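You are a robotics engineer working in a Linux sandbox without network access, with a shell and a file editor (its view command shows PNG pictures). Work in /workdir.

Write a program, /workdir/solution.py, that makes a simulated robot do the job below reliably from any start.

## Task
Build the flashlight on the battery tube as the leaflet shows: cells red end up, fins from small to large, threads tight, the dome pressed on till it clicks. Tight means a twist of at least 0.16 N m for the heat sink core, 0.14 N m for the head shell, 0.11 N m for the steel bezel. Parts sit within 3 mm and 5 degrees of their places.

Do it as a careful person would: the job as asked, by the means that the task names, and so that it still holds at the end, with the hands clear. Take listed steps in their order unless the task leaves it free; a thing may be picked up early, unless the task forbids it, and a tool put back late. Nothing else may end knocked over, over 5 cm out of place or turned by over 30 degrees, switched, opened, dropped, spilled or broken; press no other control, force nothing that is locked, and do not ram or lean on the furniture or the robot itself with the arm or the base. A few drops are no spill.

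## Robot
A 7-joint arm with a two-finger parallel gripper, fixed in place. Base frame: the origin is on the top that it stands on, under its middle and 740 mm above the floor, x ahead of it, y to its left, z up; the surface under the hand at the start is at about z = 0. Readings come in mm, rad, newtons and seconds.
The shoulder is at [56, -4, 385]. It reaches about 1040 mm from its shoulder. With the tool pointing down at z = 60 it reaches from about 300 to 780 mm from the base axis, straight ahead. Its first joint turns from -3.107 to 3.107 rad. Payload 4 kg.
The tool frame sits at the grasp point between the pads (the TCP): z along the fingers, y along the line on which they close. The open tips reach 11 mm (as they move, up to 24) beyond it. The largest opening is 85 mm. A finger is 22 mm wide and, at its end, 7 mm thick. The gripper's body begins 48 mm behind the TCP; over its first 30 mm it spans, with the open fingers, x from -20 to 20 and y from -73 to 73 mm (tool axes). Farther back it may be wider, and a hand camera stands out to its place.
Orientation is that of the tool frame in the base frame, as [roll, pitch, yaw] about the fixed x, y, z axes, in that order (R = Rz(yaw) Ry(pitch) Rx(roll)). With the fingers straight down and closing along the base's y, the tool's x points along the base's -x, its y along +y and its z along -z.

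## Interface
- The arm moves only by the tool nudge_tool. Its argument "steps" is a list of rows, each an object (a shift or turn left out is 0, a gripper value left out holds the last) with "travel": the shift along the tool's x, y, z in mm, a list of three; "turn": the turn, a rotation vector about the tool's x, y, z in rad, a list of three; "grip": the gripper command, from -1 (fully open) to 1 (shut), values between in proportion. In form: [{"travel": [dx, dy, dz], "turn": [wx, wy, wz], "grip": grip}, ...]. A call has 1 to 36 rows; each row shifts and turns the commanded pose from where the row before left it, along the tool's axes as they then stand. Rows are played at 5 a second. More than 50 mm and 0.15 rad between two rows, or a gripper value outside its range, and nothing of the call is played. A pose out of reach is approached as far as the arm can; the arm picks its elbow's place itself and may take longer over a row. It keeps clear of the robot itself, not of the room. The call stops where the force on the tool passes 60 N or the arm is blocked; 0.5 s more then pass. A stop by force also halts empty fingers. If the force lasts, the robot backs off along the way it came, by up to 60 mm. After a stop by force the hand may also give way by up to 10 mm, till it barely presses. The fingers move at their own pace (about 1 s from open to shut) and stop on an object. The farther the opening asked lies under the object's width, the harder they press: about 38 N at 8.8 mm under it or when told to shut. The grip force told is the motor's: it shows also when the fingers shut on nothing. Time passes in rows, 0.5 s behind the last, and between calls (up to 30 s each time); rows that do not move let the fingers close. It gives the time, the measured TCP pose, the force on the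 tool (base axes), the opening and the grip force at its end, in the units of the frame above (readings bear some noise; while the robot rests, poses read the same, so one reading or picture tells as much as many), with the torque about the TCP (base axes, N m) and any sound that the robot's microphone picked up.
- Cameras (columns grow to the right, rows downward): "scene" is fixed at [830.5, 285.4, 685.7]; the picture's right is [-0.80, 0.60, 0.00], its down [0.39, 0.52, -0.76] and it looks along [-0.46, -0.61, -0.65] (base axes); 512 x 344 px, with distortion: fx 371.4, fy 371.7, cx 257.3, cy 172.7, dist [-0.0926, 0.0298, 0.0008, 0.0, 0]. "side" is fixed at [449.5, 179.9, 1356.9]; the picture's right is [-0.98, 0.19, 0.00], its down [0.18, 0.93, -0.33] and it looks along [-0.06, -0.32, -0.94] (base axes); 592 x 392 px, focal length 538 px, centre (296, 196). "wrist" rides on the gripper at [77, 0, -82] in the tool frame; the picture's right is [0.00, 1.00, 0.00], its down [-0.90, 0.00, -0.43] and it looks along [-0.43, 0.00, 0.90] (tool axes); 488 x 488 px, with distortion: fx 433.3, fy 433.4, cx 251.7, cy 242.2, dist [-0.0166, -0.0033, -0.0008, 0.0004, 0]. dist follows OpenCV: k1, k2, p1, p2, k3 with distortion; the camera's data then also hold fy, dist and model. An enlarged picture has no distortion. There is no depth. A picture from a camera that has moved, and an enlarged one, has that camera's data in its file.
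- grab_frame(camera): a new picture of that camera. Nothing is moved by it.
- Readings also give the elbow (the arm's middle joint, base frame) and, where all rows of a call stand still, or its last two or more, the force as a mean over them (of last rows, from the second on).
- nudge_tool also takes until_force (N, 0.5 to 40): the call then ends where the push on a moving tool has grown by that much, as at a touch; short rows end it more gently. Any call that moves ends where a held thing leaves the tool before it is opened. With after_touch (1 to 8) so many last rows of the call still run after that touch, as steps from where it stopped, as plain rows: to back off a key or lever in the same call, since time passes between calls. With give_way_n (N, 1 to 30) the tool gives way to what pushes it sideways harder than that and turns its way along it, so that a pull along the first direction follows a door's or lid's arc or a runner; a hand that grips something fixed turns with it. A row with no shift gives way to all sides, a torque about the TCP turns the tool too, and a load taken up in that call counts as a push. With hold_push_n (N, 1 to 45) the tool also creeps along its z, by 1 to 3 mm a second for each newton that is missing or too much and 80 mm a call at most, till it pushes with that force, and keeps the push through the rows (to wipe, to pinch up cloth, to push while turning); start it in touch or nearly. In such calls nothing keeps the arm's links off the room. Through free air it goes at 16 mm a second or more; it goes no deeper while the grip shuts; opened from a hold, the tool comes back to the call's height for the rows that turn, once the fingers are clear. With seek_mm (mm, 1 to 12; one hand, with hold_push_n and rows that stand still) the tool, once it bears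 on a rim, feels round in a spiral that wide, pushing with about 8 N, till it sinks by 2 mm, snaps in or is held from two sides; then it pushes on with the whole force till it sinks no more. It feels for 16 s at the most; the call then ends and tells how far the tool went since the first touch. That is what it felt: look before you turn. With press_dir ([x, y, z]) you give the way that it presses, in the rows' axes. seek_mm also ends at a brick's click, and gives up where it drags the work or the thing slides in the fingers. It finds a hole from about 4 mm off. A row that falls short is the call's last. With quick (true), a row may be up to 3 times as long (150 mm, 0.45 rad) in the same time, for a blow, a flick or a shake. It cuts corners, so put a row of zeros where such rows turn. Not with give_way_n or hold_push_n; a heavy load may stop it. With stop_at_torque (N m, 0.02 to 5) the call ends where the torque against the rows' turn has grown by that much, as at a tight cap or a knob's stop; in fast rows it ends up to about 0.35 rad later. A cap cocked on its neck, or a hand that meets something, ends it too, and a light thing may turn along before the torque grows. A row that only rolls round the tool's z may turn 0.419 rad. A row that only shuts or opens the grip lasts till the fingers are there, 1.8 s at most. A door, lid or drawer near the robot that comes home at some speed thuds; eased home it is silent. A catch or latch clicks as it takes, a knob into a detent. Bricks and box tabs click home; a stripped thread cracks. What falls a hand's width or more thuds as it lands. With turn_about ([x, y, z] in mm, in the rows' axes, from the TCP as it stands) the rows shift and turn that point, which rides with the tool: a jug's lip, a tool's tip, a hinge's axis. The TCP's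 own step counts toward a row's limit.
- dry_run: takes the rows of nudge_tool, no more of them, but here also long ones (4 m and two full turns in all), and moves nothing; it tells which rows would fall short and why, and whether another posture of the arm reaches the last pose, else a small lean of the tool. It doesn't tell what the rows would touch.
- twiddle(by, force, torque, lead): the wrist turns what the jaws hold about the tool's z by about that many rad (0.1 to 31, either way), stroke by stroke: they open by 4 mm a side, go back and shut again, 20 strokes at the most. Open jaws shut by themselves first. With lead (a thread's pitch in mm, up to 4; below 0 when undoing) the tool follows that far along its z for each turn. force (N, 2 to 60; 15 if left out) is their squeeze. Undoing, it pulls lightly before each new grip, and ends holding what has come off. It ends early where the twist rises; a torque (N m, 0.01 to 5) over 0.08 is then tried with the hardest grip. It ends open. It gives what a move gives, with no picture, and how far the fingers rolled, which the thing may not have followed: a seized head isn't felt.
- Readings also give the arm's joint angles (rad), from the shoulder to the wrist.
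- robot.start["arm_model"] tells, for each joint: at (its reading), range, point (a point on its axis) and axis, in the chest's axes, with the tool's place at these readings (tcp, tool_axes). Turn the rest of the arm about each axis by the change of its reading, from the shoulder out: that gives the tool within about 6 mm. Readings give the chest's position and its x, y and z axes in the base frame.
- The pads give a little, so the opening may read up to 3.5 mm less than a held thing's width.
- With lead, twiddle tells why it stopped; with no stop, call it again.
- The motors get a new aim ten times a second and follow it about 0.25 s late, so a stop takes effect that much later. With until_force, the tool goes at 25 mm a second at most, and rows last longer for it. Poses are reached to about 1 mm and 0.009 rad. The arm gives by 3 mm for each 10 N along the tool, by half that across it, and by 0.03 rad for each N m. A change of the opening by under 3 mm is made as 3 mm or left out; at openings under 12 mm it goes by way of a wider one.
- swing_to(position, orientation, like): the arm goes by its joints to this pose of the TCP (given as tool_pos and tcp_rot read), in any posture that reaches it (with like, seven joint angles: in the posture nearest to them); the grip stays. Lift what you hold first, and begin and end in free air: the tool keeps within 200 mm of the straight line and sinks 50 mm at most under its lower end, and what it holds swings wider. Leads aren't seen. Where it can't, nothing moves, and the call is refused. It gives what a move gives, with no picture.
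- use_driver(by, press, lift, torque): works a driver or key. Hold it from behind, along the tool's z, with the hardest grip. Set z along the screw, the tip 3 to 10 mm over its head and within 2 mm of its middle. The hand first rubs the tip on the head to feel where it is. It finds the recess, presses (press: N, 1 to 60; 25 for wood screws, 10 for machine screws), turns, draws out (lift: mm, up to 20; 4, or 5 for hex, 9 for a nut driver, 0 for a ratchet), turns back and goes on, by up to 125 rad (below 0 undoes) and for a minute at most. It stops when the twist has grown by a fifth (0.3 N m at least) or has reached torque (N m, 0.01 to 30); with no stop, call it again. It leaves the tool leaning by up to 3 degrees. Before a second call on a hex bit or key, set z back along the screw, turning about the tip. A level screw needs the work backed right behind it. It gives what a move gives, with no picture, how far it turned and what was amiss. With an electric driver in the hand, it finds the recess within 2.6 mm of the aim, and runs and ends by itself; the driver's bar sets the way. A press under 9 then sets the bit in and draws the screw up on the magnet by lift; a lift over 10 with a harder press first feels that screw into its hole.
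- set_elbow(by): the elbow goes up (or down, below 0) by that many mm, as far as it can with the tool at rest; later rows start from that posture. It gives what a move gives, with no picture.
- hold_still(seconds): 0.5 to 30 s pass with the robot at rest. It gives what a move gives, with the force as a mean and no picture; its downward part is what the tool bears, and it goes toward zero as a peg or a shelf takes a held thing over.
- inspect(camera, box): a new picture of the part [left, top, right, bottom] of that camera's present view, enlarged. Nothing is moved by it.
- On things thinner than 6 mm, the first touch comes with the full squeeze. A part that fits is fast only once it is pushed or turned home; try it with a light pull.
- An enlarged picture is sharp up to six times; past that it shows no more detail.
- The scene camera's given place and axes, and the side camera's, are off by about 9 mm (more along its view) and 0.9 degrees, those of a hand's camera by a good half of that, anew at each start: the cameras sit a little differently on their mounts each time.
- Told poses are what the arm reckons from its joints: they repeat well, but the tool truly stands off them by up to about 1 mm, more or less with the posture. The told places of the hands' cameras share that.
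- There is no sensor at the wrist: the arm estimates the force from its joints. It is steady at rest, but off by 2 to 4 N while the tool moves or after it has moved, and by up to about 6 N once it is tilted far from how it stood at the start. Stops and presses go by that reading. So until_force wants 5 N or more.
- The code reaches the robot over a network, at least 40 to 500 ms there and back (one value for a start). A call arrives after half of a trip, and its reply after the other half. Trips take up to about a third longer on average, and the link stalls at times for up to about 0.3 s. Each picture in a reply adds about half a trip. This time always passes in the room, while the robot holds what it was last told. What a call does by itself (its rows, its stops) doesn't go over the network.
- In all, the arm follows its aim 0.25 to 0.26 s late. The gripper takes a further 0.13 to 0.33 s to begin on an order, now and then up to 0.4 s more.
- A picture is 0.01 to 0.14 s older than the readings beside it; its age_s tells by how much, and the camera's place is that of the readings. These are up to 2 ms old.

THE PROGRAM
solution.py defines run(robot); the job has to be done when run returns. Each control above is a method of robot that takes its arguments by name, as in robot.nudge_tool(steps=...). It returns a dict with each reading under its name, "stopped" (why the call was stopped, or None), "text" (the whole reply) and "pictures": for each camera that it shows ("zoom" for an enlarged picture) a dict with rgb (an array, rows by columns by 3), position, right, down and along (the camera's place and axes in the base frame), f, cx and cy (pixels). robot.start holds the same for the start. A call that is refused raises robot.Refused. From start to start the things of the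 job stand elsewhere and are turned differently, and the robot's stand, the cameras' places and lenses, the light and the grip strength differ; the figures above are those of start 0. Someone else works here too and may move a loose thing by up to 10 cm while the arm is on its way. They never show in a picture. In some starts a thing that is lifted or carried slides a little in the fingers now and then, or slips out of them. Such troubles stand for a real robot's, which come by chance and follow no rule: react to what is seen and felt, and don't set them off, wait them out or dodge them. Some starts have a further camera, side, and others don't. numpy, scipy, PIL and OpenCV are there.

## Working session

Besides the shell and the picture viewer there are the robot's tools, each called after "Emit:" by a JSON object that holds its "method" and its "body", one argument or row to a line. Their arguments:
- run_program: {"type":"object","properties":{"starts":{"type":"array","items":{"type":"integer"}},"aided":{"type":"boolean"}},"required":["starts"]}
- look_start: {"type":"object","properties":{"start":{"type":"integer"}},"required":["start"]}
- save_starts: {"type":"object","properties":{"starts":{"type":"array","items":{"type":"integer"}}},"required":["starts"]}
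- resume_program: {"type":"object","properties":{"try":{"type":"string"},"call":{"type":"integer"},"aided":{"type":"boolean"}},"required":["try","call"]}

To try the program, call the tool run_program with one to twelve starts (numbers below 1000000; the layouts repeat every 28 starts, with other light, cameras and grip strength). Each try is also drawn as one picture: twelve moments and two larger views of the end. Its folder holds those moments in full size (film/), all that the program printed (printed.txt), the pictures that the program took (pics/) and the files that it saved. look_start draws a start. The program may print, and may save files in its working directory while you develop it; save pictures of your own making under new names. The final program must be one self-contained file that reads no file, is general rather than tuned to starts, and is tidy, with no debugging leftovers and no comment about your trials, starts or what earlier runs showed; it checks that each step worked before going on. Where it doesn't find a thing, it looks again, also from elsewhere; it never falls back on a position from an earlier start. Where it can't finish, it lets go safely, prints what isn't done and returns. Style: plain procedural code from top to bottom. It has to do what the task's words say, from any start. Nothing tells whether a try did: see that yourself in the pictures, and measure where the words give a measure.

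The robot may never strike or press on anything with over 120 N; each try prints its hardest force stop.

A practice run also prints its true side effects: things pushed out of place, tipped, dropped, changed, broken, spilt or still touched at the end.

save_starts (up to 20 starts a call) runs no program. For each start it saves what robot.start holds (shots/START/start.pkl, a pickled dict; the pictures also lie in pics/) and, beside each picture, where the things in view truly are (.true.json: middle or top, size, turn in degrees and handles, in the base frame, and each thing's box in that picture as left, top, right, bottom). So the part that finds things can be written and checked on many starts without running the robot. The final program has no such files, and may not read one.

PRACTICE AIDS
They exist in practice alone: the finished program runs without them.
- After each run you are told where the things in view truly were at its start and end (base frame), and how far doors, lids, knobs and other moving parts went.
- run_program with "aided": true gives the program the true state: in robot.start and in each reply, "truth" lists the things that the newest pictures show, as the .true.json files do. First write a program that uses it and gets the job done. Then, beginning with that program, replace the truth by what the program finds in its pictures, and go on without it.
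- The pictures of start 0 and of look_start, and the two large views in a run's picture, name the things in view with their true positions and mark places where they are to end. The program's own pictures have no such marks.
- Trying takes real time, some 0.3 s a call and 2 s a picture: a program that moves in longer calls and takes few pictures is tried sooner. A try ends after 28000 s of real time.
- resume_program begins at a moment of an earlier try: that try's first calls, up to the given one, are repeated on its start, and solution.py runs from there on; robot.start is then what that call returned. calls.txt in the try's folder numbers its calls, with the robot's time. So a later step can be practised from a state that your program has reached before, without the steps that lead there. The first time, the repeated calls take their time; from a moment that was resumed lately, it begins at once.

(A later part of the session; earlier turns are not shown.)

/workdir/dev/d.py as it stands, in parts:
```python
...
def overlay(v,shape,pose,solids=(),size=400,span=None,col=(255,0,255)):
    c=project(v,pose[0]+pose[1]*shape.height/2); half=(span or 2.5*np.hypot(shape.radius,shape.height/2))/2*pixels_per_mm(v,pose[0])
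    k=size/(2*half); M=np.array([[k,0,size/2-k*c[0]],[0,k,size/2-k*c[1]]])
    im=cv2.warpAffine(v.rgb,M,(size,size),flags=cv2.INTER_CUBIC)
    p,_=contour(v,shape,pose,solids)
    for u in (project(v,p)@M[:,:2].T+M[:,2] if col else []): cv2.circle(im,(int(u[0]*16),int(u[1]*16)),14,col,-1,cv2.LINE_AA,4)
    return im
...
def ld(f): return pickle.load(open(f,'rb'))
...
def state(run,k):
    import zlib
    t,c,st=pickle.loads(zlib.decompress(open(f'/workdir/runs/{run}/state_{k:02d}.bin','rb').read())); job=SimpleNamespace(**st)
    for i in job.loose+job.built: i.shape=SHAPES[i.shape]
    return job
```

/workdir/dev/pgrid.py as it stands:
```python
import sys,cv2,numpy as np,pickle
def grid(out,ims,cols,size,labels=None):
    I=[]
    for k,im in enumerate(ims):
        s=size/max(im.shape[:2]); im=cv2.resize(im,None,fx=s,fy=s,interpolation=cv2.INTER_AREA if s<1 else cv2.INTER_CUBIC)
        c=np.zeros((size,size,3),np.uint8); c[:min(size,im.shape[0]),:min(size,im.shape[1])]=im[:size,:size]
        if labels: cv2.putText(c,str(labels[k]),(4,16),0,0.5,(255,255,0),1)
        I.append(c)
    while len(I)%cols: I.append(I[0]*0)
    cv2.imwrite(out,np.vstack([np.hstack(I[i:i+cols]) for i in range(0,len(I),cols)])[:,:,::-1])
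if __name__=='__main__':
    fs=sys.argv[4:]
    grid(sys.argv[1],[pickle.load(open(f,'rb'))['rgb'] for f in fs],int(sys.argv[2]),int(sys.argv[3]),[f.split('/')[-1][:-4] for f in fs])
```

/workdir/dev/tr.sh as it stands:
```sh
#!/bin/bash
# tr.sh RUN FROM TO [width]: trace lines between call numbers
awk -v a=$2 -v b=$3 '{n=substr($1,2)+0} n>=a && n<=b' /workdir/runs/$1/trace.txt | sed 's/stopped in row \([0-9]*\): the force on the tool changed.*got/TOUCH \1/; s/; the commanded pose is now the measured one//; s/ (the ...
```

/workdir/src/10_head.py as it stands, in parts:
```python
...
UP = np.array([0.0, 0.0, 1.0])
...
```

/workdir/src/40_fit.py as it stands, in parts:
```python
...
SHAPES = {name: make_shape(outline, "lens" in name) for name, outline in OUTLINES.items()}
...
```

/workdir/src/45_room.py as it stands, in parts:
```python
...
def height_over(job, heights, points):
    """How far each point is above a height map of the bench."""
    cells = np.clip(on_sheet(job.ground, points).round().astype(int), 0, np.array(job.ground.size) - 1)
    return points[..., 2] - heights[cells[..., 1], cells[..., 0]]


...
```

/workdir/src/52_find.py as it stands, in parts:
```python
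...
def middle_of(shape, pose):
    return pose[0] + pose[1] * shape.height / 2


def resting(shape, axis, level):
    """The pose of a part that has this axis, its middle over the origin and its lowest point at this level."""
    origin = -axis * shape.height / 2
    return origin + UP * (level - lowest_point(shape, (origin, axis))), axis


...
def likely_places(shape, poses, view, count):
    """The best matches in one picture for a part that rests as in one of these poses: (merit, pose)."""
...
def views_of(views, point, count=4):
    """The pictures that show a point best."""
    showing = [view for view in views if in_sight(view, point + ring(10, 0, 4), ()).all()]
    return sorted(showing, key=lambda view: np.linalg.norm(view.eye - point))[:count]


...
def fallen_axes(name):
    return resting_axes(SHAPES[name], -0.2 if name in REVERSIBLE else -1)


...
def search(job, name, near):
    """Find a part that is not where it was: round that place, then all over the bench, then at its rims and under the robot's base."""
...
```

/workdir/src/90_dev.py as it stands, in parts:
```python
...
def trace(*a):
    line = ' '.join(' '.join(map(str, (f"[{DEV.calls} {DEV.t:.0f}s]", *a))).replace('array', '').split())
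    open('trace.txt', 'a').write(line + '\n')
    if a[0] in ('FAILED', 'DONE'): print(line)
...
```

```bash
cd /workdir && cat > dev/drops.py <<'E'
import sys,glob,re
for d in sorted(x for p in sys.argv[1:] for x in glob.glob(f'runs/{p}_start*')):
    L=open(d+'/trace.txt').read().splitlines(); out=[]
    for i,l in enumerate(L):
        m=re.match(r'\[(\d+) .*?TRUTH ([a-z ]+) from (\[.*?\]) (.*)',l)
        if m:
            T=eval(m[4]); T=[t for t in T if m[2].split()[-1] in t[0] and m[2].split()[0] in t[0] and 'teal' not in t[0]]
            end=next((x for x in L[i+1:] if re.search('checkpoint|FAILED|TRUTH',x)),'[0 ')
            real='' if 'DEV' in L[i+1] else '*'
            out.append(f"{m[1]}{real}:{m[2]} "+(f"t{T[0][2]} z{T[0][1][2]:.0f}" if T else '?')+f" +{int(end[1:].split()[0])-int(m[1])}"+('!' if 'FAILED' in end else ''))
    print(d[5:],' | '.join(out))
E
dev/py dev/drops.py 039; t(){ dev/tr.sh $1 $2 $3 ${4:-135} | grep -v "TRUTH\|fell short\|DEV\|posture" | sed 's/(\[/[/g; s/ [0-9]*s\]/]/; s/\]),/],/' ; }; for s in 26 27 24; do echo == $s; n=$(grep "TRUTH board" runs/039_start$s/trace.txt | head -1 | sed 's/\[\([0-9]*\).*/\1/'); t 039_start$s $n 999 | head -17; done
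```

```text
039_start18 95:cell t90 z9 +45 | 191:cell t90 z9 +106 | 297*:cell t90 z9 +51 | 348*:cell t90 z9 +52 | 400*:cell t90 z9 +65 | 475:board t0 z88 +3
039_start22 157:board t9 z91 +30 | 200:core t106 z26 +58 | 298:dimmer t2 z12 +49 | 402:spacer t0 z9 +43 | 456:medium fin t13 z10 +49 | 516:spacer t0 z9 +46 | 596:pill t180 z-15 +95
039_start24 92:cell t90 z9 +44 | 171:cell t112 z26 +100 | 280:board t0 z13 +256!
039_start25 108:cell t90 z9 +44 | 169:cell t90 z15 +56 | 261:core ? +57 | 333:dimmer t0 z11 +47 | 466:medium fin ? +3 | 525:pill t0 z7 +92 | 627:centring ring t146 z6 +65 | 733:reflector t0 z22 +35 | 815:gasket t90 z32 +128!
039_start26 112:cell t90 z9 +47 | 227:cell t84 z12 +77 | 304*:cell t90 z9 +59 | 372:board t0 z7 +249 | 621*:board t180 z7 +33!
039_start27 137:cell t90 z9 +46 | 213:cell t90 z15 +55 | 295:board t180 z7 +77 | 472*:board t180 z7 +177!
== 26
[374] search board [ 579.3 -198.3 126.2]
[386] examine board 0.51 [ 698. -196. 12.] -> [ 700. -198. 7.] [ 0.04 0.22 -0.98] 0.68 0.68
[392] measure board 0.7 0.7 1.1
[392] grasp board [ 698.96, -199.22, 14.75], [ 0. , 0.26, -0.96]) [52.12 6.02 -2.36 59.2 ] (-0.2, np.float64(9.778174593052022))
[396] closed 44.1 41.2 [-0.12 0.2 0.24]
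[397] missed None [-0.02 0.2 0.14]
[400] measure board 0.74 0.74 0.9
[400] grasp board [ 699.13, -199.06, 15.28], [-0.03, 0.34, -0.94]) [58.93 0. -2.06 59.2 ] (-0.2, 14.5)
[404] closed 44.1 41.2 [1.83 1.14 4.07]
[405] missed None [1.73 1.14 3.97]
[408] measure board 0.68 0.68 1.3
[408] grasp board [ 700.55, -198.83, 11.97], [ 0. , 0.38, -0.92]) [54.8 0. -2.36 59.2 ] (-0.2, np.float64(9.778174593052022))
[412] closed 44.1 41.2 [ 0.11 -0.11 0.64]
[413] missed None [ 0.01 -0.11 0.54]
[420] measure board 0.34 0.0 1.7
[420] measure board 0.36 0.0 3.1
[420] search board [ 700.56 -196.14 5.51]
== 27
[298] seat board [ 0.44 -0.74 5.22] [ 0.02 -0.03 1. ] 0.36 0.08
[303] seat board [ 1.43 5.08 11.37] [0.27 0.03 0.96] 0.46 0.02
[310] seat board [-5.1 -0.83 11.86] [-0.13 0.27 0.95] 0.48 0.0
[310] search board [ 400.1 -272. 197.8]
[320] examine board 0.43 [ 185. -255. 16.] -> [ 184. -246. 16.] [-0.22 0.28 -0.93] 0.62 0.62
[329] measure board 0.65 0.65 6.4
[329] grasp board [ 189.22, -253.23, 22.26], [-0.23, 0.26, -0.94]) [60.1 5.24 -2.06 59.2 ] (-0.2, 14.5)
[333] closed 37.2 41.2 [-0.43 0.44 3.57]
[334] missed None [-0.63 -0.16 4.37]
[337] measure board 0.69 0.69 0.3
[337] grasp board [ 189.54, -252.76, 21.5 ], [-0.26, 0.2 , -0.95]) [60.5 4.97 -2.06 59.2 ] (-0.2, 14.5)
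[340] missed None [ 1.22 -1.64 4.71]
[344] measure board 0.66 0.66 0.3
[344] grasp board [ 189.82, -252.26, 21.5 ], [-0.28, 0.17, -0.94]) [61.1 5.24 -2.06 59.2 ] (0.4, 14.5)
[346] missed TOUCH 10 [ 0.97 -4.03 12.02]
[359] measure board 0.58 0.58 1.7
[359] grasp board [ 189.59, -251.87, 23.76], [-0.27, 0.1 , -0.96]) [61.39 2.62 -2.36 59.2 ] (0.1, 14.5)
== 24
[283] seat board [ 0.97 -0.84 4.5 ] [ 0.03 -0. 1. ] 0.38 0.09
[288] seat board [ 1.47 4.25 10.02] [0.28 0.05 0.96] 0.42 0.03
[295] seat board [-4.12 0.34 8.9 ] [-0.18 0.23 0.96] 0.43 0.0
[295] search board [ 374. -273. 162.2]
[303] examine board 0.57 [ 473. -261. 0.] -> [ 473. -261. -0.] [ 0.01 0.04 -1. ] 0.76 0.76
[306] measure board 0.9 0.9 1.3
[306] grasp board [ 472.53, -261.01, 6.66], [ 0.01, 0.07, -1. ]) [44.11 0. -2.36 59.2 ] (-0.2, np.float64(9.778174593052022))
[310] closed 35.9 41.2 [4.43 1.17 6.11]
[311] missed None [5.63 2.67 7.71]
[318] measure board 0.9 0.9 5.3
[318] grasp board [ 477.28, -263.34, 5.66], [ 0.01, 0.07, -1. ]) [46.6 6.02 -2.36 59.2 ] (-0.2, np.float64(9.778174593052022))
[321] missed None [-0.35 0.04 4.37]
[326] measure board 0.91 0.91 0.7
[326] grasp board [ 476.83, -263.6 , 6.24], [ 0.03, 0.09, -1. ]) [52.1 0.26 -2.18 59.2 ] (-0.2, np.float64(8.309340799861507))
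[329] missed None [0.33 0.61 4.55]
[333] measure board 0.9 0.9 0.9
[333] grasp board [ 476.54, -263.45, 5.46], [ 0.07, 0.14, -0.99]) [50.17 0. -2.36 59.2 ] (-0.2, np.float64(9.778174593052022))
```

```bash
cd /workdir && t(){ dev/tr.sh $1 $2 $3 ${4:-135} | grep -v "TRUTH\|fell short\|DEV\|posture" | sed 's/(\[/[/g; s/ [0-9]*s\]/]/; s/\]),/],/; s/np.float64(\([0-9]*\.[0-9]\)[0-9]*)/\1/' ; }; for a in 27:360:472 27:472:999 26:621:999 22:596:999 25:815:999; do IFS=: read s x y <<< $a; echo == $s; t 039_start$s $x $y | grep "examine\|grasp\|stood\|closed" | head -7; done; echo == 18;  t 039_start18 478 999 | head -14
```

```text
== 27
[363] closed 47.7 41.2 [ 0.71 -0.27 0.58]
[368] grasp board [ 189.6 , -250.62, 24.33], [-0.29, 0.07, -0.95]) [45.38 2.36 -2.36 59.2 ] (-0.2, 9.7)
[372] closed 34.8 41.2 [ 1.07 -0.26 0.7 ]
[394] examine board 0.31 [ 294. -170. 7.] -> [ 301. -167. -17.] [ 0.06 -0.41 -0.91] 0.56 0.56
[416] examine board 0.34 [ 178. -245. 14.] -> [ 185. -247. 14.] [-0.1 -0.08 -0.99] 0.59 0.59
[427] grasp board [ 185.54, -246.07, 21.49], [-0.06, -0.08, -0.99]) [58.26 0.52 -2.06 59.2 ] (0.4, 14.5)
[441] grasp board [ 181.65, -249.58, 22.61], [-0.08, -0.09, -0.99]) [59.32 5.76 -2.18 59.2 ] (0.1, 14.5)
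== 27
[484] examine board 0.35 [ 408. -344. 15.] -> [ 413. -346. 15.] [ 0.38 0. -0.92] 0.38 0.38
[488] examine board 0.24 [ 296. -171. -3.] -> [ 302. -169. -10.] [-0.02 -0.49 -0.87] 0.47 0.47
[492] examine board 0.24 [ 297. -154. 24.] -> [ 295. -161. 9.] [-0.35 0.08 -0.93] 0.47 0.47
[496] examine board 0.22 [ 314. -168. 21.] -> [ 300. -172. 11.] [-0.02 -0.06 -1. ] 0.47 0.47
[527] examine board 0.48 [546. -18. 6.] -> [546. -19. 7.] [-0.01 -0.01 -1. ] 0.9 0.9
[534] grasp board [546.37, -18.29, 14.56], [-0. , 0.02, -1. ]) [15.96 2.36 -2.06 59.2 ] (-0.2, 14.5)
[538] closed 40.5 41.2 [-0.19 0.71 -0.26]
== 26
[633] examine board 0.43 [516. 93. 17.] -> [516. 100. 7.] [-0. -0.01 -1. ] 0.85 0.85
[639] grasp board [515.85, 100.17, 14.06], [-0.03, -0.01, -1. ]) [15.97 2.36 -2.06 59.2 ] (-0.2, 14.5)
[643] closed 40.7 41.2 [ 0.53 -0.46 -0.71]
[652] stood board [448.75, -95.14, 20.46], [-0. , -0.97, 0.25]) [ 448.8 -102.43 0. ]
== 22
[606] grasp pill [ 348.88, -219.04, 147.08], [-0.03, 0.3 , 0.95]) [ 0.22 3.14 0. 44. ] None
[610] closed 17.2 26 [-0.25 -0.36 -0.11]
[614] grasp pill [ 350.42, -220.23, 147.08], [-0.02, 0.37, 0.93]) [ 0.79 2.88 0.12 44. ] None
[618] closed 17.2 26 [0.93 0.03 0.32]
[625] grasp pill [ 351.3 , -229.38, 147.7 ], [0.02, 0.32, 0.95]) [ 3.76 0.26 -0.24 44. ] None
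[629] grasp pill [ 350.43, -220.38, 146.19], [0.03, 0.34, 0.94]) [ 0.22 3.14 0. 44. ] None
[635] grasp pill [ 347.51, -229.12, 146.43], [0.03, 0.29, 0.96]) [ 3.76 6.02 -0.24 44. ] None
== 25
[837] examine gasket 1.0 [ 401. -173. 190.] -> [ 402. -173. 176.] [0.17 0.02 0.98] 0.8 0.0
[926] examine gasket 0.09 [ 440. -363. 38.] -> [ 439. -370. 33.] [ 0. -1. 0.05] 0.65 0.0
[930] examine gasket 0.09 [ 414. -362. 37.] -> [ 418. -371. 29.] [ 0. -1. 0.05] 0.63 0.0
[936] examine gasket 0.08 [ 185. -235. 11.] -> [ 185. -233. 9.] [-0.07 0.14 0.99] 0.52 0.0
[943] examine gasket 0.07 [ 509. -354. 31.] -> [ 525. -360. 30.] [0. 1. 0.07] 0.51 0.0
== 18
[478] seat board [-1.26 0.2 -0.99] [ 0.02 -0. 1. ] 0.8 0.92
[478] ---- checkpoint 4 core cpu 65
[483] tight way 45 [ 1.33 -1.29 4.16]
[484] measure core 0.64 0.5 1.5
[484] grasp core [ 696.23, -379.72, 29.64], [ 0.94, -0.31, -0.16]) [13.1 3.14 2.01 52. ] (0.6, 14.5)
[488] closed 34.0 34 [-0.66 0.11 -0.21]
[489] no way -76 [ 459.91 -123.24 75.74]
[489] no way -76 [ 459.91 -123.24 75.74]
[489] no way -76 [ 459.91 -123.24 75.74]
[489] no way -76 [ 459.91 -123.24 75.74]
[489] no way -76 [ 459.91 -123.24 75.74]
[489] no way -76 [ 459.91 -123.24 75.74]
[489] no way -76 [ 459.91 -123.24 75.74]
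[489] no way -76 [ 459.91 -123.24 75.74]
```

```bash
cd /workdir && t(){ dev/tr.sh $1 $2 $3 ${4:-135} | grep -v "TRUTH\|fell short\|DEV\|posture" | sed 's/(\[/[/g; s/ [0-9]*s\]/]/; s/\]),/],/; s/np.float64(\([0-9]*\.[0-9]\)[0-9]*)/\1/' ; }; t 039_start27 538 560 | head -12; echo; t 039_start26 643 999 | head; grep "TRUTH pill" runs/039_start22/trace.txt | cut -c1-200; t 039_start22 596 604; dev/py dev/fits.py -s300 039_start27 527 534 + 039_start26 639 + 039_start24 306 + 039_start22 606 614 + 039_start25 926 936
```

```text
[538] closed 40.5 41.2 [-0.19 0.71 -0.26]

[643] closed 40.7 41.2 [ 0.53 -0.46 -0.71]
[650] in hand board [-0.88 0.05 0.49] [-0.87 -0. 0.49] 0.8 0.8
[652] stood board [448.75, -95.14, 20.46], [-0. , -0.97, 0.25]) [ 448.8 -102.43 0. ]
[654] FAILED RuntimeError: the board could not be picked up
[596 1099s] TRUTH pill from [ 312. -121. 141.] [('led pill', [321.0, -138.0, -15.0], 180)]
[599] seat pill [ 1.14 1.18 -1.4 ] [0.03 0.02 1. ] 0.45 0.53
[603] seat pill [0.05 3.67 4.84] [-0.04 0.26 0.96] 0.57 0.42
[603] not seated pill True
```

View /workdir/dev/a.png

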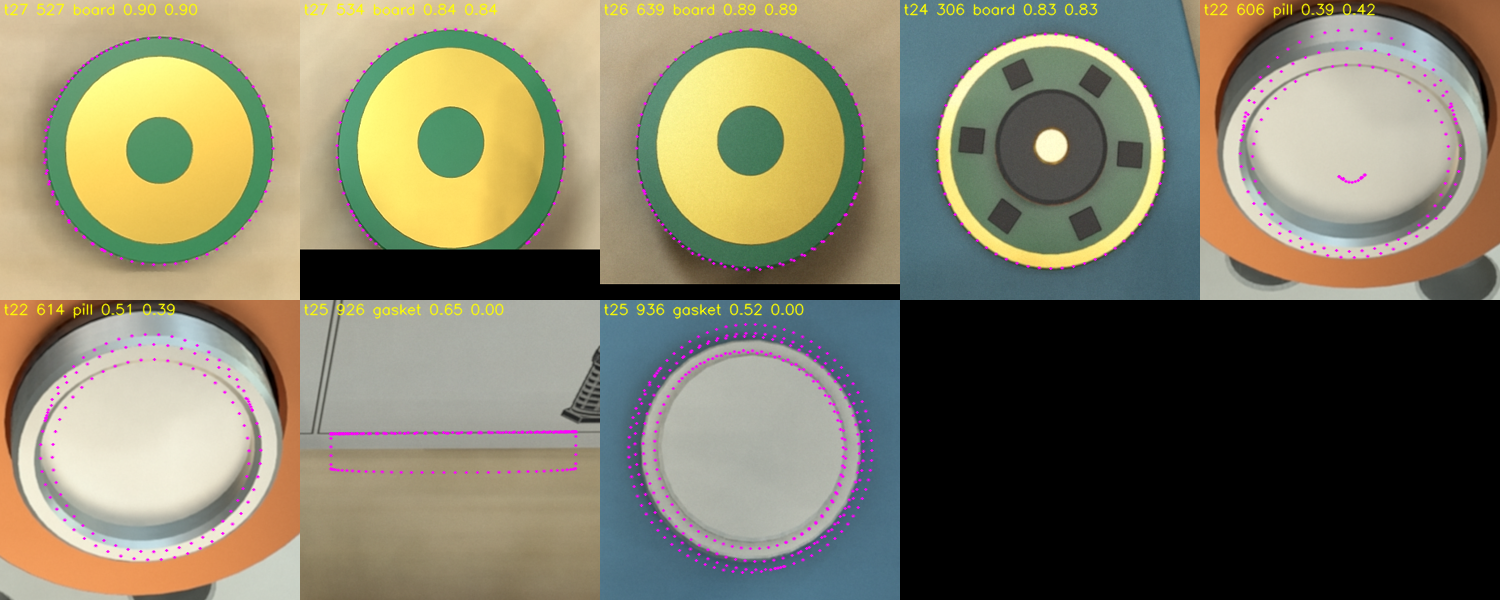

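```bash
cd /workdir && dev/tr.sh 039_start27 538 999 150 | head -4; cat > dev/v.py <<'E'
from d import *
run='039_start25'; name='gasket'; true=np.array([256,-335,32.])
fs=sorted(glob.glob(f'/workdir/runs/{run}/survey_*.pkl'),key=lambda f:int(f.split('_')[-1][:-4])); print([f[-8:] for f in fs[-5:]])
k=int(sorted(glob.glob(f'/workdir/runs/{run}/state_*'))[-1][-6:-4]); job=state(run,k); _,V=ld(fs[-4])
print(len(V),height_over(job,job.floor,true),[round(float(np.linalg.norm((middle_of(i.shape,i.pose)-true)[:2]))) for i in job.loose])
ims=[overlay(v,SHAPES[name],(true,UP),size=260,span=110,col=None) for v in views_of(V,true)]
cv2.imwrite('/workdir/dev/a.png',np.hstack(ims)[...,::-1])
sh=SHAPES[name]; poses=[resting(sh,a,5) for a in fallen_axes(name)[1]]
g=[(round(float(m),2),round(float(np.linalg.norm(middle_of(sh,p)-true)))) for v in V for m,p in likely_places(sh,poses,v,20)]
g.sort(reverse=True); print(len(g),g[:5],[(i,x) for i,x in enumerate(g) if x[1]<25][:5])
E
dev/py dev/v.py
```

```text
[538 934s] closed 40.5 41.2 [-0.19 0.71 -0.26]
[540 938s] posture True [ 0. -0.01 0. -0. 3.15 -2.15 -3.15] 216
[545 945s] posture True [ 0.14 0. 0.19 0.01 3.03 -2.04 -3.01] 180
[550 952s] posture True [ 0.49 0.13 0.72 0.02 2.45 -1.76 -2.38] 156
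['_833.pkl', '_864.pkl', '_879.pkl', '_896.pkl', '_922.pkl']
10 26.0 [123, 176, 197, 187]
2932 [(1.04, 93), (1.03, 93), (1.02, 239), (1.02, 99), (1.01, 239)] [(74, (0.81, 11)), (101, (0.79, 11)), (115, (0.78, 7)), (148, (0.75, 13)), (216, (0.71, 8))]
```

View /workdir/dev/a.png

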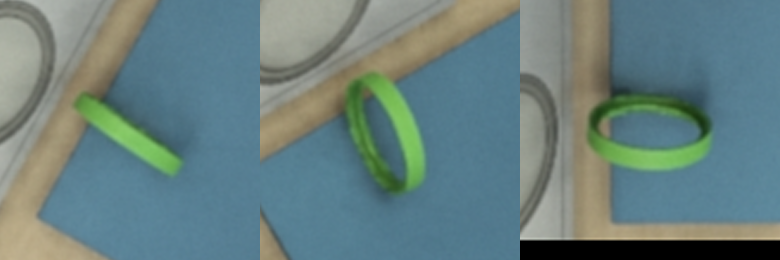

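```bash
cd /workdir && dev/tr.sh 039_start27 551 999 200 | head -9; dev/tr.sh 039_start27 600 999 200 | tail -3; cat dev/stock2.py; dev/tr.sh 039_start26 112 371 120 | grep "examine\|missed\|stood\|search" | sed 's/(\[/[/g; s/ [0-9]*s\]/]/' | head -12
```

```text
[555 958s] posture True [ 0.63 0.28 0.97 0.02 1.26 -1.11 -1.47] 81
[561 964s] in hand board [ 0.1 -0.7 0.86] [-0.89 0. 0.46] 0.23 0.23
[561 964s] in hand board [-7. 0.12 1.87] [-0.85 -0. 0.53] 0.8 0.8
[563 968s] stood board ([505.86, -83.97, 20.43], [ 0.25, -0.95, 0.15]) [507. -90.83 0. ]
[567 974s] posture False [ 0.64 0.27 1. 0.03 1.44 -1.15 -1.6 ] 68
[572 988s] posture True [-0.28 0.12 -0.73 -0.02 0.58 -0.12 -0.37] 0
[575 992s] measure board 0.09 0.0 8.5
[575 992s] measure board 0.17 0.0 11.8
[575 992s] search board [507.64 -90.65 21.43]
[644 1079s] posture False [-0.36 0.1 -0.52 -0.01 -2.88 -2.05 3.07] 278
[649 1083s] fell short 26 [506.1 -77.4 29. ] [507. -73.18 53.21] [-0.02 1.23 -0.5 1.86 -1.57 -1.23 3.06] [0.3 1.09 0. 1.74 1.01 0.88 0.38]
[649 1083s] FAILED RuntimeError: the board could not be picked up
"""stock2.py RUNS...: take stock on the first saved survey of each run and compare with the truth"""
from d import *
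import resource
from stock import show
def first_survey(run):
    fs=sorted(glob.glob(f'/workdir/runs/{run}/survey_*.pkl'),key=lambda f:int(f.split('_')[-1][:-4]))
    if fs:
        job,V=ld(fs[0])
    else: job,V,_=lsurvey(f'/workdir/runs/{run}/survey.pkl')
    job.loose=[]; job.mistaken=[]; job.held=None; job.built=[SimpleNamespace(shape=SHAPES['tube'],pose=(job.tube,UP))]
    return job,V
if __name__=='__main__':
  for run in sys.argv[1:]:
    s=int(run.split('start')[1]); job,V=first_survey(run); t0=time.process_time()
    map_bench(job,V); left=take_stock(job,V,ORDER); T=truth(s); bad=[]
    for (n,c) in T:
        e=min([np.linalg.norm(middle_of(i.shape,i.pose)-c) for i in job.loose if i.name==n]+[999])
        if e>(6 if n=='core' else 3): bad.append((n,round(e)))
    print(run,'left',left,'off',bad,f'{time.process_time()-t0:.0f}s',resource.getrusage(0).ru_maxrss//1000,'MB',[(i.name[:6],round(float(i.merit),2)) for i in job.loose if i.merit<0.22],flush=True)
    show(job,V,f'/tmp/s{s}.png')
[127] search cell [ 408.9 -258.1 215.4]
[135] examine cell 0.35 [ 477. -313. 10.] -> [ 477. -312. 10.] [ 0.02 -1. -0.01] 0.62 0.74
[169] missed TOUCH 10 [-0.34 -1.11 11.58]
[178] missed TOUCH 10 [ 0.45 -3.74 11.33]
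[187] missed TOUCH 10 [ 0.97 -2.79 11.48]
[196] missed TOUCH 10 [ 0.07 -0.31 11.08]
[205] missed TOUCH 10 [ 0.01 -0.93 10.13]
[228] search cell [555.9 -80.2 170.8]
[239] examine cell 0.44 [ 541. -139. 11.] -> [ 541. -139. 13.] [ 0.53 -0.84 0.1 ] 0.67 0.81
[249] missed None [0.27 0.67 0.35]
[252] search cell [ 541.22 -139.43 12.93]
[264] examine cell 0.42 [490. -87. 8.] -> [489. -88. 10.] [ 0.7 -0.72 0.02] 0.6 0.8
```

```bash
cd /workdir && t(){ dev/tr.sh $1 $2 $3 ${4:-135} | grep -v "TRUTH\|DEV\|posture" | sed 's/(\[/[/g; s/ [0-9]*s\]/]/; s/\]),/],/; s/np.float64(\([0-9]*\.[0-9]\)[0-9]*)/\1/' ; }; t 039_start26 155 222 | grep -v "measure"| head -16;  t 039_start26 240 252; t 039_start18 191 296 | grep -v measure | head -14; dev/py dev/fits.py -s300 039_start26 $(ls runs/039_start26 | grep fit_ | sed 's/fit_0*//; s/.pkl//' | awk '$1>160 && $1<180 || $1>240 && $1<250' | head -4)
```

```text
[155] lined up cell [ 0.29 -0.11 5.98] [-0. 0. 1.]
[156] lowered cell False [-0.11 0.49 13.18] -2.316418299698597
[159] seat cell [-0.12 0.56 -0.38] [-0.01 -0.01 1. ] 0.58 0.3
[159] ---- checkpoint 2 cell cpu 34
[167] grasp cell [ 476.18, -279.37, 9.9 ], [ 0.02, -1. , -0. ]) [18.14 3.4 1.57 83. ] (0.5, 4)
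[169] missed TOUCH 10 [-0.34 -1.11 11.58]
[176] grasp cell [ 475.74, -279.48, 8.66], [ 0.02, -1. , 0.01]) [20.62 3.4 1.57 83. ] (0.5, 4)
[178] missed TOUCH 10 [ 0.45 -3.74 11.33]
[185] grasp cell [ 475.77, -279.61, 8.65], [ 0.02, -1. , 0.01]) [23.16 3.4 1.57 83. ] (0.5, 4)
[187] missed TOUCH 10 [ 0.97 -2.79 11.48]
[194] grasp cell [ 475.86, -279.62, 8.61], [ 0.02, -1. , 0.02]) [25.64 3.4 1.57 83. ] (0.5, 4)
[196] missed TOUCH 10 [ 0.07 -0.31 11.08]
[203] grasp cell [ 476. , -279.48, 8.78], [ 0.03, -1. , 0.03]) [28.18 3.4 1.57 83. ] (0.5, 4)
[205] missed TOUCH 10 [ 0.01 -0.93 10.13]
[219] grasp cell [ 475.52, -279.72, 9.15], [ 0.04, -1. , 0.01]) [29.78 3.67 1.54 26.4 ] (0.25, 2.3)
[244] measure cell 0.87 0.85 0.8
[244] grasp cell [ 523.97, -112.12, 9.37], [ 0.53, -0.84, 0.11]) [ 5.29 3.14 1.01 36.4 ] (0.6, 6.699999999999999)
[248] closed 9.1 18.4 [0.27 0.67 0.35]
[249] missed None [0.27 0.67 0.35]
[252] measure cell 0.12 0.15 11.8
[252] measure cell 0.12 0.19 17.1
[252] search cell [ 541.22 -139.43 12.93]
[191] fell short 33 [ 329.5 -251.8 203.5] [ 288.96 -272.33 218. ] [-0.67 0.44 0.12 2.06 -0.09 0.64 0.16] [-0.87 0.39 0. 2.08 -0. 0
[194] seat cell [-0.53 -0.03 -0.75] [ 0.02 -0. 1. ] 0.11 0.03
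[199] seat cell [-0.74 1.12 29.99] [0.03 0.1 1. ] 0.25 0.01
[206] seat cell [-2.95 0.75 21.34] [0.18 0.1 0.98] 0.43 0.25
[206] search cell [ 329.5 -251.8 203.5]
[214] examine cell 0.38 [ 378. -226. 9.] -> [ 378. -226. 10.] [-0.56 -0.83 -0. ] 0.68 0.79
[217] grasp cell [ 396.58, -199.06, 9.42], [-0.57, -0.82, 0.01]) [ 8.74 3.14 1.54 26.4 ] (0.25, 6.699999999999999)
[221] closed 18.4 18.4 [-0.15 0.21 0.6 ]
[229] tight way 39 [ 2. -2.97 230.8 ]
[235] in hand cell [ 0.01 -0.3 0.55] [ 1. 0. -0.03] 0.75 0.77
[237] stood cell [ 458.04, -123.83, 2.72], [0.31, 0.08, 0.95]) [ 468.24 -121. 0. ]
[246] search cell [ 458.04 -123.83 32.5 ]
[257] examine cell 0.43 [ 492. -118. 9.] -> [ 492. -118. 9.] [0.98 0.19 0. ] 0.7 0.87
[262] grasp cell [ 459.99, -123.96, 9.17], [0.98, 0.19, 0.01]) [ 5.36 3.14 1.01 36.4 ] (0.6, 6.699999999999999)
```

View /workdir/dev/a.png

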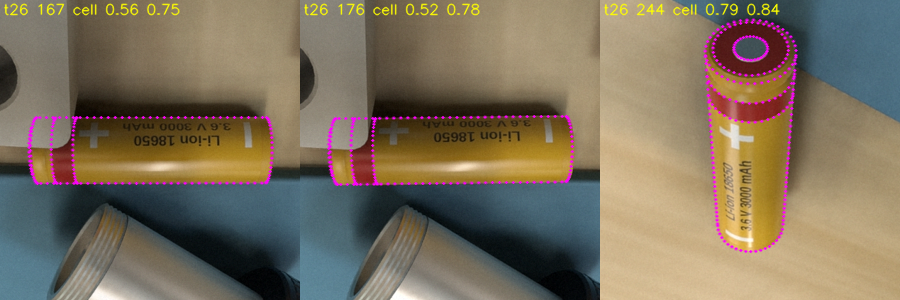

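```bash
cd /workdir && wc -l src/*.py && cat src/10_head.py src/12_parts.py
```

```text
   36 src/10_head.py
   80 src/12_parts.py
  199 src/20_arm.py
  109 src/30_camera.py
  220 src/40_fit.py
  100 src/45_room.py
  157 src/50_bench.py
  244 src/52_find.py
  345 src/60_grasp.py
  126 src/70_build.py
   57 src/80_run.py
  104 src/90_dev.py
 1777 total
"""Build the finned flashlight on its battery tube.

The wrist camera is first calibrated on the screws of the tube's base plate, then the bench is
surveyed. Every part is a solid of revolution, so one outline per part serves to find it, to measure
it in the fingers and to check its seat. Units are mm, rad and N; a part's pose is the middle of its
underside and its axis, a tool pose is the TCP and a rotation matrix.
"""
from types import SimpleNamespace

import cv2
import numpy as np
from scipy.optimize import least_squares
from scipy.spatial.transform import Rotation

UP = np.array([0.0, 0.0, 1.0])
DOWNWARD = np.diag([-1.0, 1.0, -1.0])

# The arm and its hand.
SHOULDER = np.array([60.0, 0.0, 384.7])
UPPER_ARM, FOREARM, HAND = 420.8, 314.3, 309.5
JOINT_LOW = np.array([-3.05, -2.19, -3.05, 0.04, -3.05, -2.04, -3.05])
JOINT_HIGH = np.array([3.05, 2.19, 3.05, 2.53, 3.05, 2.04, 3.05])
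CAMERA_PLACE = np.array([77.0, 0.0, -82.0])
CAMERA_AXES = Rotation.from_euler("zy", [90, -25.5], degrees=True).as_matrix()
WIDE_OPEN = 85.0
TIP_REACH = ([0, 10, 21, 32.5, 42.3, 53.2, 64.4, 74.5, 85], [23.8, 24.2, 24.1, 23.3, 22.2, 20.5, 17.8, 15, 11])

# The tube on its base plate; heights are over the bench.
SCREWS = np.array([[43, 39, 10], [-43, 39, 10], [-43, -39, 10], [43, -39, 10.0]])
POCKET_RADIUS, POCKET_FLOOR, TUBE_TOP = 11.5, 16.0, 85.3
MAT_TOP, LEAFLET_SLOPE = 6.0, 2.5
TUBE_ON_BENCH, BACK_WALL, SIDE_WALL = np.array([-18.0, 59.0, 0.0]), -348.0, -620.0

# The robot's own base plate, which overhangs the bench, and the post on it.
PEDESTAL = np.array([[x, y, 100.0] for x in (-82, 121) for y in (-136, 210)])
PEDESTAL_GAP, POST = 62.0, np.array([-45.0, 175.0, 0.0])

# Colours as log(red / green), log(blue / green) and log(brightness / the bench's): low and high limits.
PAINTS = {
    "wood": ((0.03, -0.37, -1.1), (0.17, -0.12, 0.6)),
    "mat": ((-0.5, 0.04, -1.6), (-0.2, 0.22, 0.3)),
    "yellow": ((-0.05, -2.5, -1.3), (0.45, -0.38, 0.9)),
    "red": ((0.34, -0.55, -1.5), (2.0, 0.2, 0.6)),
    "copper": ((0.19, -0.7, -1.3), (0.8, -0.14, 0.9)),
    "green": ((-1.8, -1.5, -1.6), (-0.13, -0.12, 0.6)),
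    "blue": ((-1.4, 0.28, -1.8), (-0.2, 1.4, 0.4)),
    "white": ((-0.13, -0.13, -0.25), (0.07, 0.08, 1.0)),
    "grey": ((-0.22, -0.12, -1.0), (0.07, 0.11, 0.4)),
    "metal": ((-0.2, -0.15, -1.0), (0.12, 0.15, 1.2)),
    "black": ((-0.26, -0.15, -4.0), (0.15, 0.3, -0.5)),
}

# Outlines as (radius, height, paint of the face that follows), from the underside outward, up and back.
# A paint that ends in "~" marks a corner that shows no edge.
OUTLINES = {
    "tube": [(0, 10, "~"), (25.3, 10, "black~"), (25.3, 76.2, ""), (23.8, 76.6, "metal"), (23.7, 84, ""), (23, 85, ""),
             (21.9, 85, ""), (21.7, 16, "~"), (0, 16, "")],
    "cell": [(0, 0, ""), (9.2, 0.2, "yellow"), (9.2, 53.1, "red"), (9.2, 58.8, "yellow"), (9.2, 64.3, "yellow"),
             (7.6, 65, "red"), (3.4, 65, ""), (0, 65, "")],
    "board": [(0, 0, ""), (20.6, 0, ""), (20.6, 2, "~"), (20.3, 2.2, "yellow"), (18, 2.2, "green"), (9.6, 2.2, "~"),
              (9.6, 12.5, "black"), (3, 12.5, "~"), (2.7, 14, "yellow"), (0, 14, "")],
    "core": [(0, 9.2, ""), (24.1, 9.2, "black"), (24, 0, "black"), (27, 0.2, "black"), (27, 12.4, "black~"), (26.5, 13, "black"),
             (17, 13, "metal"), (17, 64, ""), (16.3, 64.3, "metal~"), (16.3, 70.9, ""), (14.3, 71, ""), (13.4, 70, "~"), (13.4, 66.7, ""),
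             (0, 66.7, "")],
    "dimmer": [(17.6, 0.5, "blue"), (25.7, 0, "blue"), (25.8, 9, "blue"), (24.8, 10, "blue"), (18.4, 10, "blue"), (17.6, 9, "blue")],
    "spacer": [(17.7, 0, "black"), (22, 0.6, "black"), (22, 4.3, "black"), (21.4, 5, "black~"), (18.2, 5, "~"), (17.6, 4.3, "black")],
    "small fin": [(17.5, 0.9, "copper~"), (23.4, 0, ""), (23.4, 7.8, "copper"), (18.4, 8, ""), (17.5, 7.1, "")],
    "medium fin": [(17.5, 0.9, "copper~"), (26.1, 0, ""), (26.1, 7.8, "copper"), (18.4, 8, ""), (17.5, 7.1, "")],
    "large fin": [(17.5, 0.9, "copper~"), (28.9, 0, ""), (28.9, 7.8, "copper"), (18.4, 8, ""), (17.5, 7.1, "")],
    "pill": [(0, 0, "yellow"), (13, 0.7, "yellow"), (13, 9.3, ""), (11.5, 11, "white"), (2.4, 11, "~"), (1.6, 14, "yellow~"),
             (0, 14.5, "")],
    "centring ring": [(4, 0, "white~"), (8, 0.6, "grey"), (8, 4.1, ""), (7.2, 5, "white"), (4.8, 5, ""), (3.9, 4.1, "")],
    "shell": [(17.3, 0.7, "black"), (23.6, 0.5, "black"), (23.6, 8, "black~"), (28.7, 22, "black~"), (28.6, 30, "black"),
              (26.6, 30, "metal"), (26.6, 37.2, ""), (25.5, 38.2, ""), (24.6, 38, "black"), (24.6, 24, "black~"), (17.3, 9, "black~")],
    "reflector": [(8.7, 0.6, ""), (12, 0.3, ""), (23.9, 20.2, ""), (23.8, 32.3, ""), (22.6, 32.3, ""), (8.7, 5.3, "")],
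    "gasket": [(21.4, 3.3, "green~"), (24.4, 3, "green~"), (24.4, 0, "green~"), (26.2, 0, "green"), (26.2, 7.8, "green"),
               (24.4, 7.5, "green"), (24.6, 4.5, "green"), (21.4, 4.7, "")],
    "lens": [(0, 0, ""), (23.3, 0.5, ""), (23.6, 6, ""), (0, 11, "")],
    "lens on stand": [(0, -7.5, ""), (17.8, -7.5, ""), (17.8, -0.1, "grey"), (0, -0.1, ""), (0, 0, ""), (23.3, 0.5, ""),
                      (23.6, 6, "mat"), (20, 6, "~"), (0, 11, "")],
    "bezel": [(27, 0.3, "metal"), (29.6, 0.3, ""), (29.6, 27.9, ""), (27.6, 30, "metal"), (22.2, 30, ""), (21.4, 29.1, ""),
              (21.4, 24.3, ""), (27, 24.3, "~")],
    "dome": [(0, 0, "white"), (21.5, 0.5, "grey"), (21.5, 5.5, "~"), (24, 5.5, "grey"), (23.9, 22.3, "white~"), (22.5, 26, "white~"),
             (19.8, 28.7, "white~"), (15, 30.3, "white~"), (0, 33, "")],
}

# Dark parts show little of their paint in the hand's shadow; plain rings are the same either way up.
LEAST_PAINT = {"shell": 0.05, "core": 0.15, "spacer": 0.15}
REVERSIBLE = ("dimmer", "spacer", "small fin", "medium fin", "large fin", "centring ring", "gasket")

# The parts in the leaflet's order.
ORDER = ["cell", "cell", "cell", "board", "core", "dimmer", "spacer", "small fin", "spacer", "medium fin", "spacer",
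         "large fin", "pill", "centring ring", "shell", "reflector", "gasket", "lens", "bezel", "dome"]
STANDS = {"spacer": 14, "small fin": 14, "medium fin": 14, "large fin": 14, "centring ring": 14, "gasket": 11, "lens": 14}
SEARCH_ORDER = [("board", "dimmer", "gasket", "small fin", "medium fin", "large fin", "spacer"),
                ("cell", "pill", "core", "shell", "reflector", "bezel", "dome", "lens"), ("centring ring",)]

# Per part: its width between the pads, the fingertips' height over its underside, and how far under its width they shut.
GRIPS = {"cell": (18.4, 57, 9), "board": (19.2, 5.5, 9), "core": (34, 40, 9), "dimmer": (51.6, 2, 9), "spacer": (44, 0.7, 9),
         "small fin": (46.8, 1.5, 9), "medium fin": (52.2, 1.5, 9), "large fin": (57.8, 1.5, 9), "pill": (26, 4.5, 9),
         "centring ring": (16, 0.8, 4), "shell": (57.4, 15, 9), "reflector": (47.8, 24, 5), "gasket": (7.7, 1.8, 7.7),
         "gasket on stand": (52.4, -3.8, 1.7), "lens": (47.2, 1.2, 9), "bezel": (59.2, 8, 9), "dome": (48, 10, 5),
         "cell ends": (65, 0, 9), "core ends": (71, 0, 9), "board rim": (41.2, 0, 9)}
HOVER = 60.0

# How far the fingers may slant against a part as it is fitted, and the rings that slide down the core.
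SLANTS = dict.fromkeys(ORDER, 0.27) | {"core": 0.1, "shell": 0.1, "bezel": 0.1, "centring ring": 0.15, "gasket": 0.15, "lens": 0.15}
SLIDERS = ("dimmer", "spacer", "small fin", "medium fin", "large fin")

# Heights of each part's underside: seated, where it first meets the work, and where the hand can lower it no further.
SEATS = {"cell": (16, 85.3, 31.5), "board": (81, 85.3, 81), "core": (76.6, 85.3, 81.9), "dimmer": (89.6, 147.6, 89.6),
         "spacer": (99.6, 147.6, 99.6), "small fin": (104.6, 147.6, 104.6), "medium fin": (117.6, 147.6, 117.6),
         "large fin": (130.6, 147.6, 130.6), "pill": (143.2, 147.6, 143.2), "centring ring": (154.2, 157.7, 154.2),
         "shell": (139.4, 159, 144.7), "reflector": (154.1, 177.6, 154.1), "gasket": (183.1, 186.4, 184.4),
         "lens": (187.8, 191.1, 189.9), "bezel": (170, 199.4, 175.1), "dome": (194.6, 200, 195.9)}
THREADS = {"core": 0.16, "shell": 0.14, "bezel": 0.11}
```

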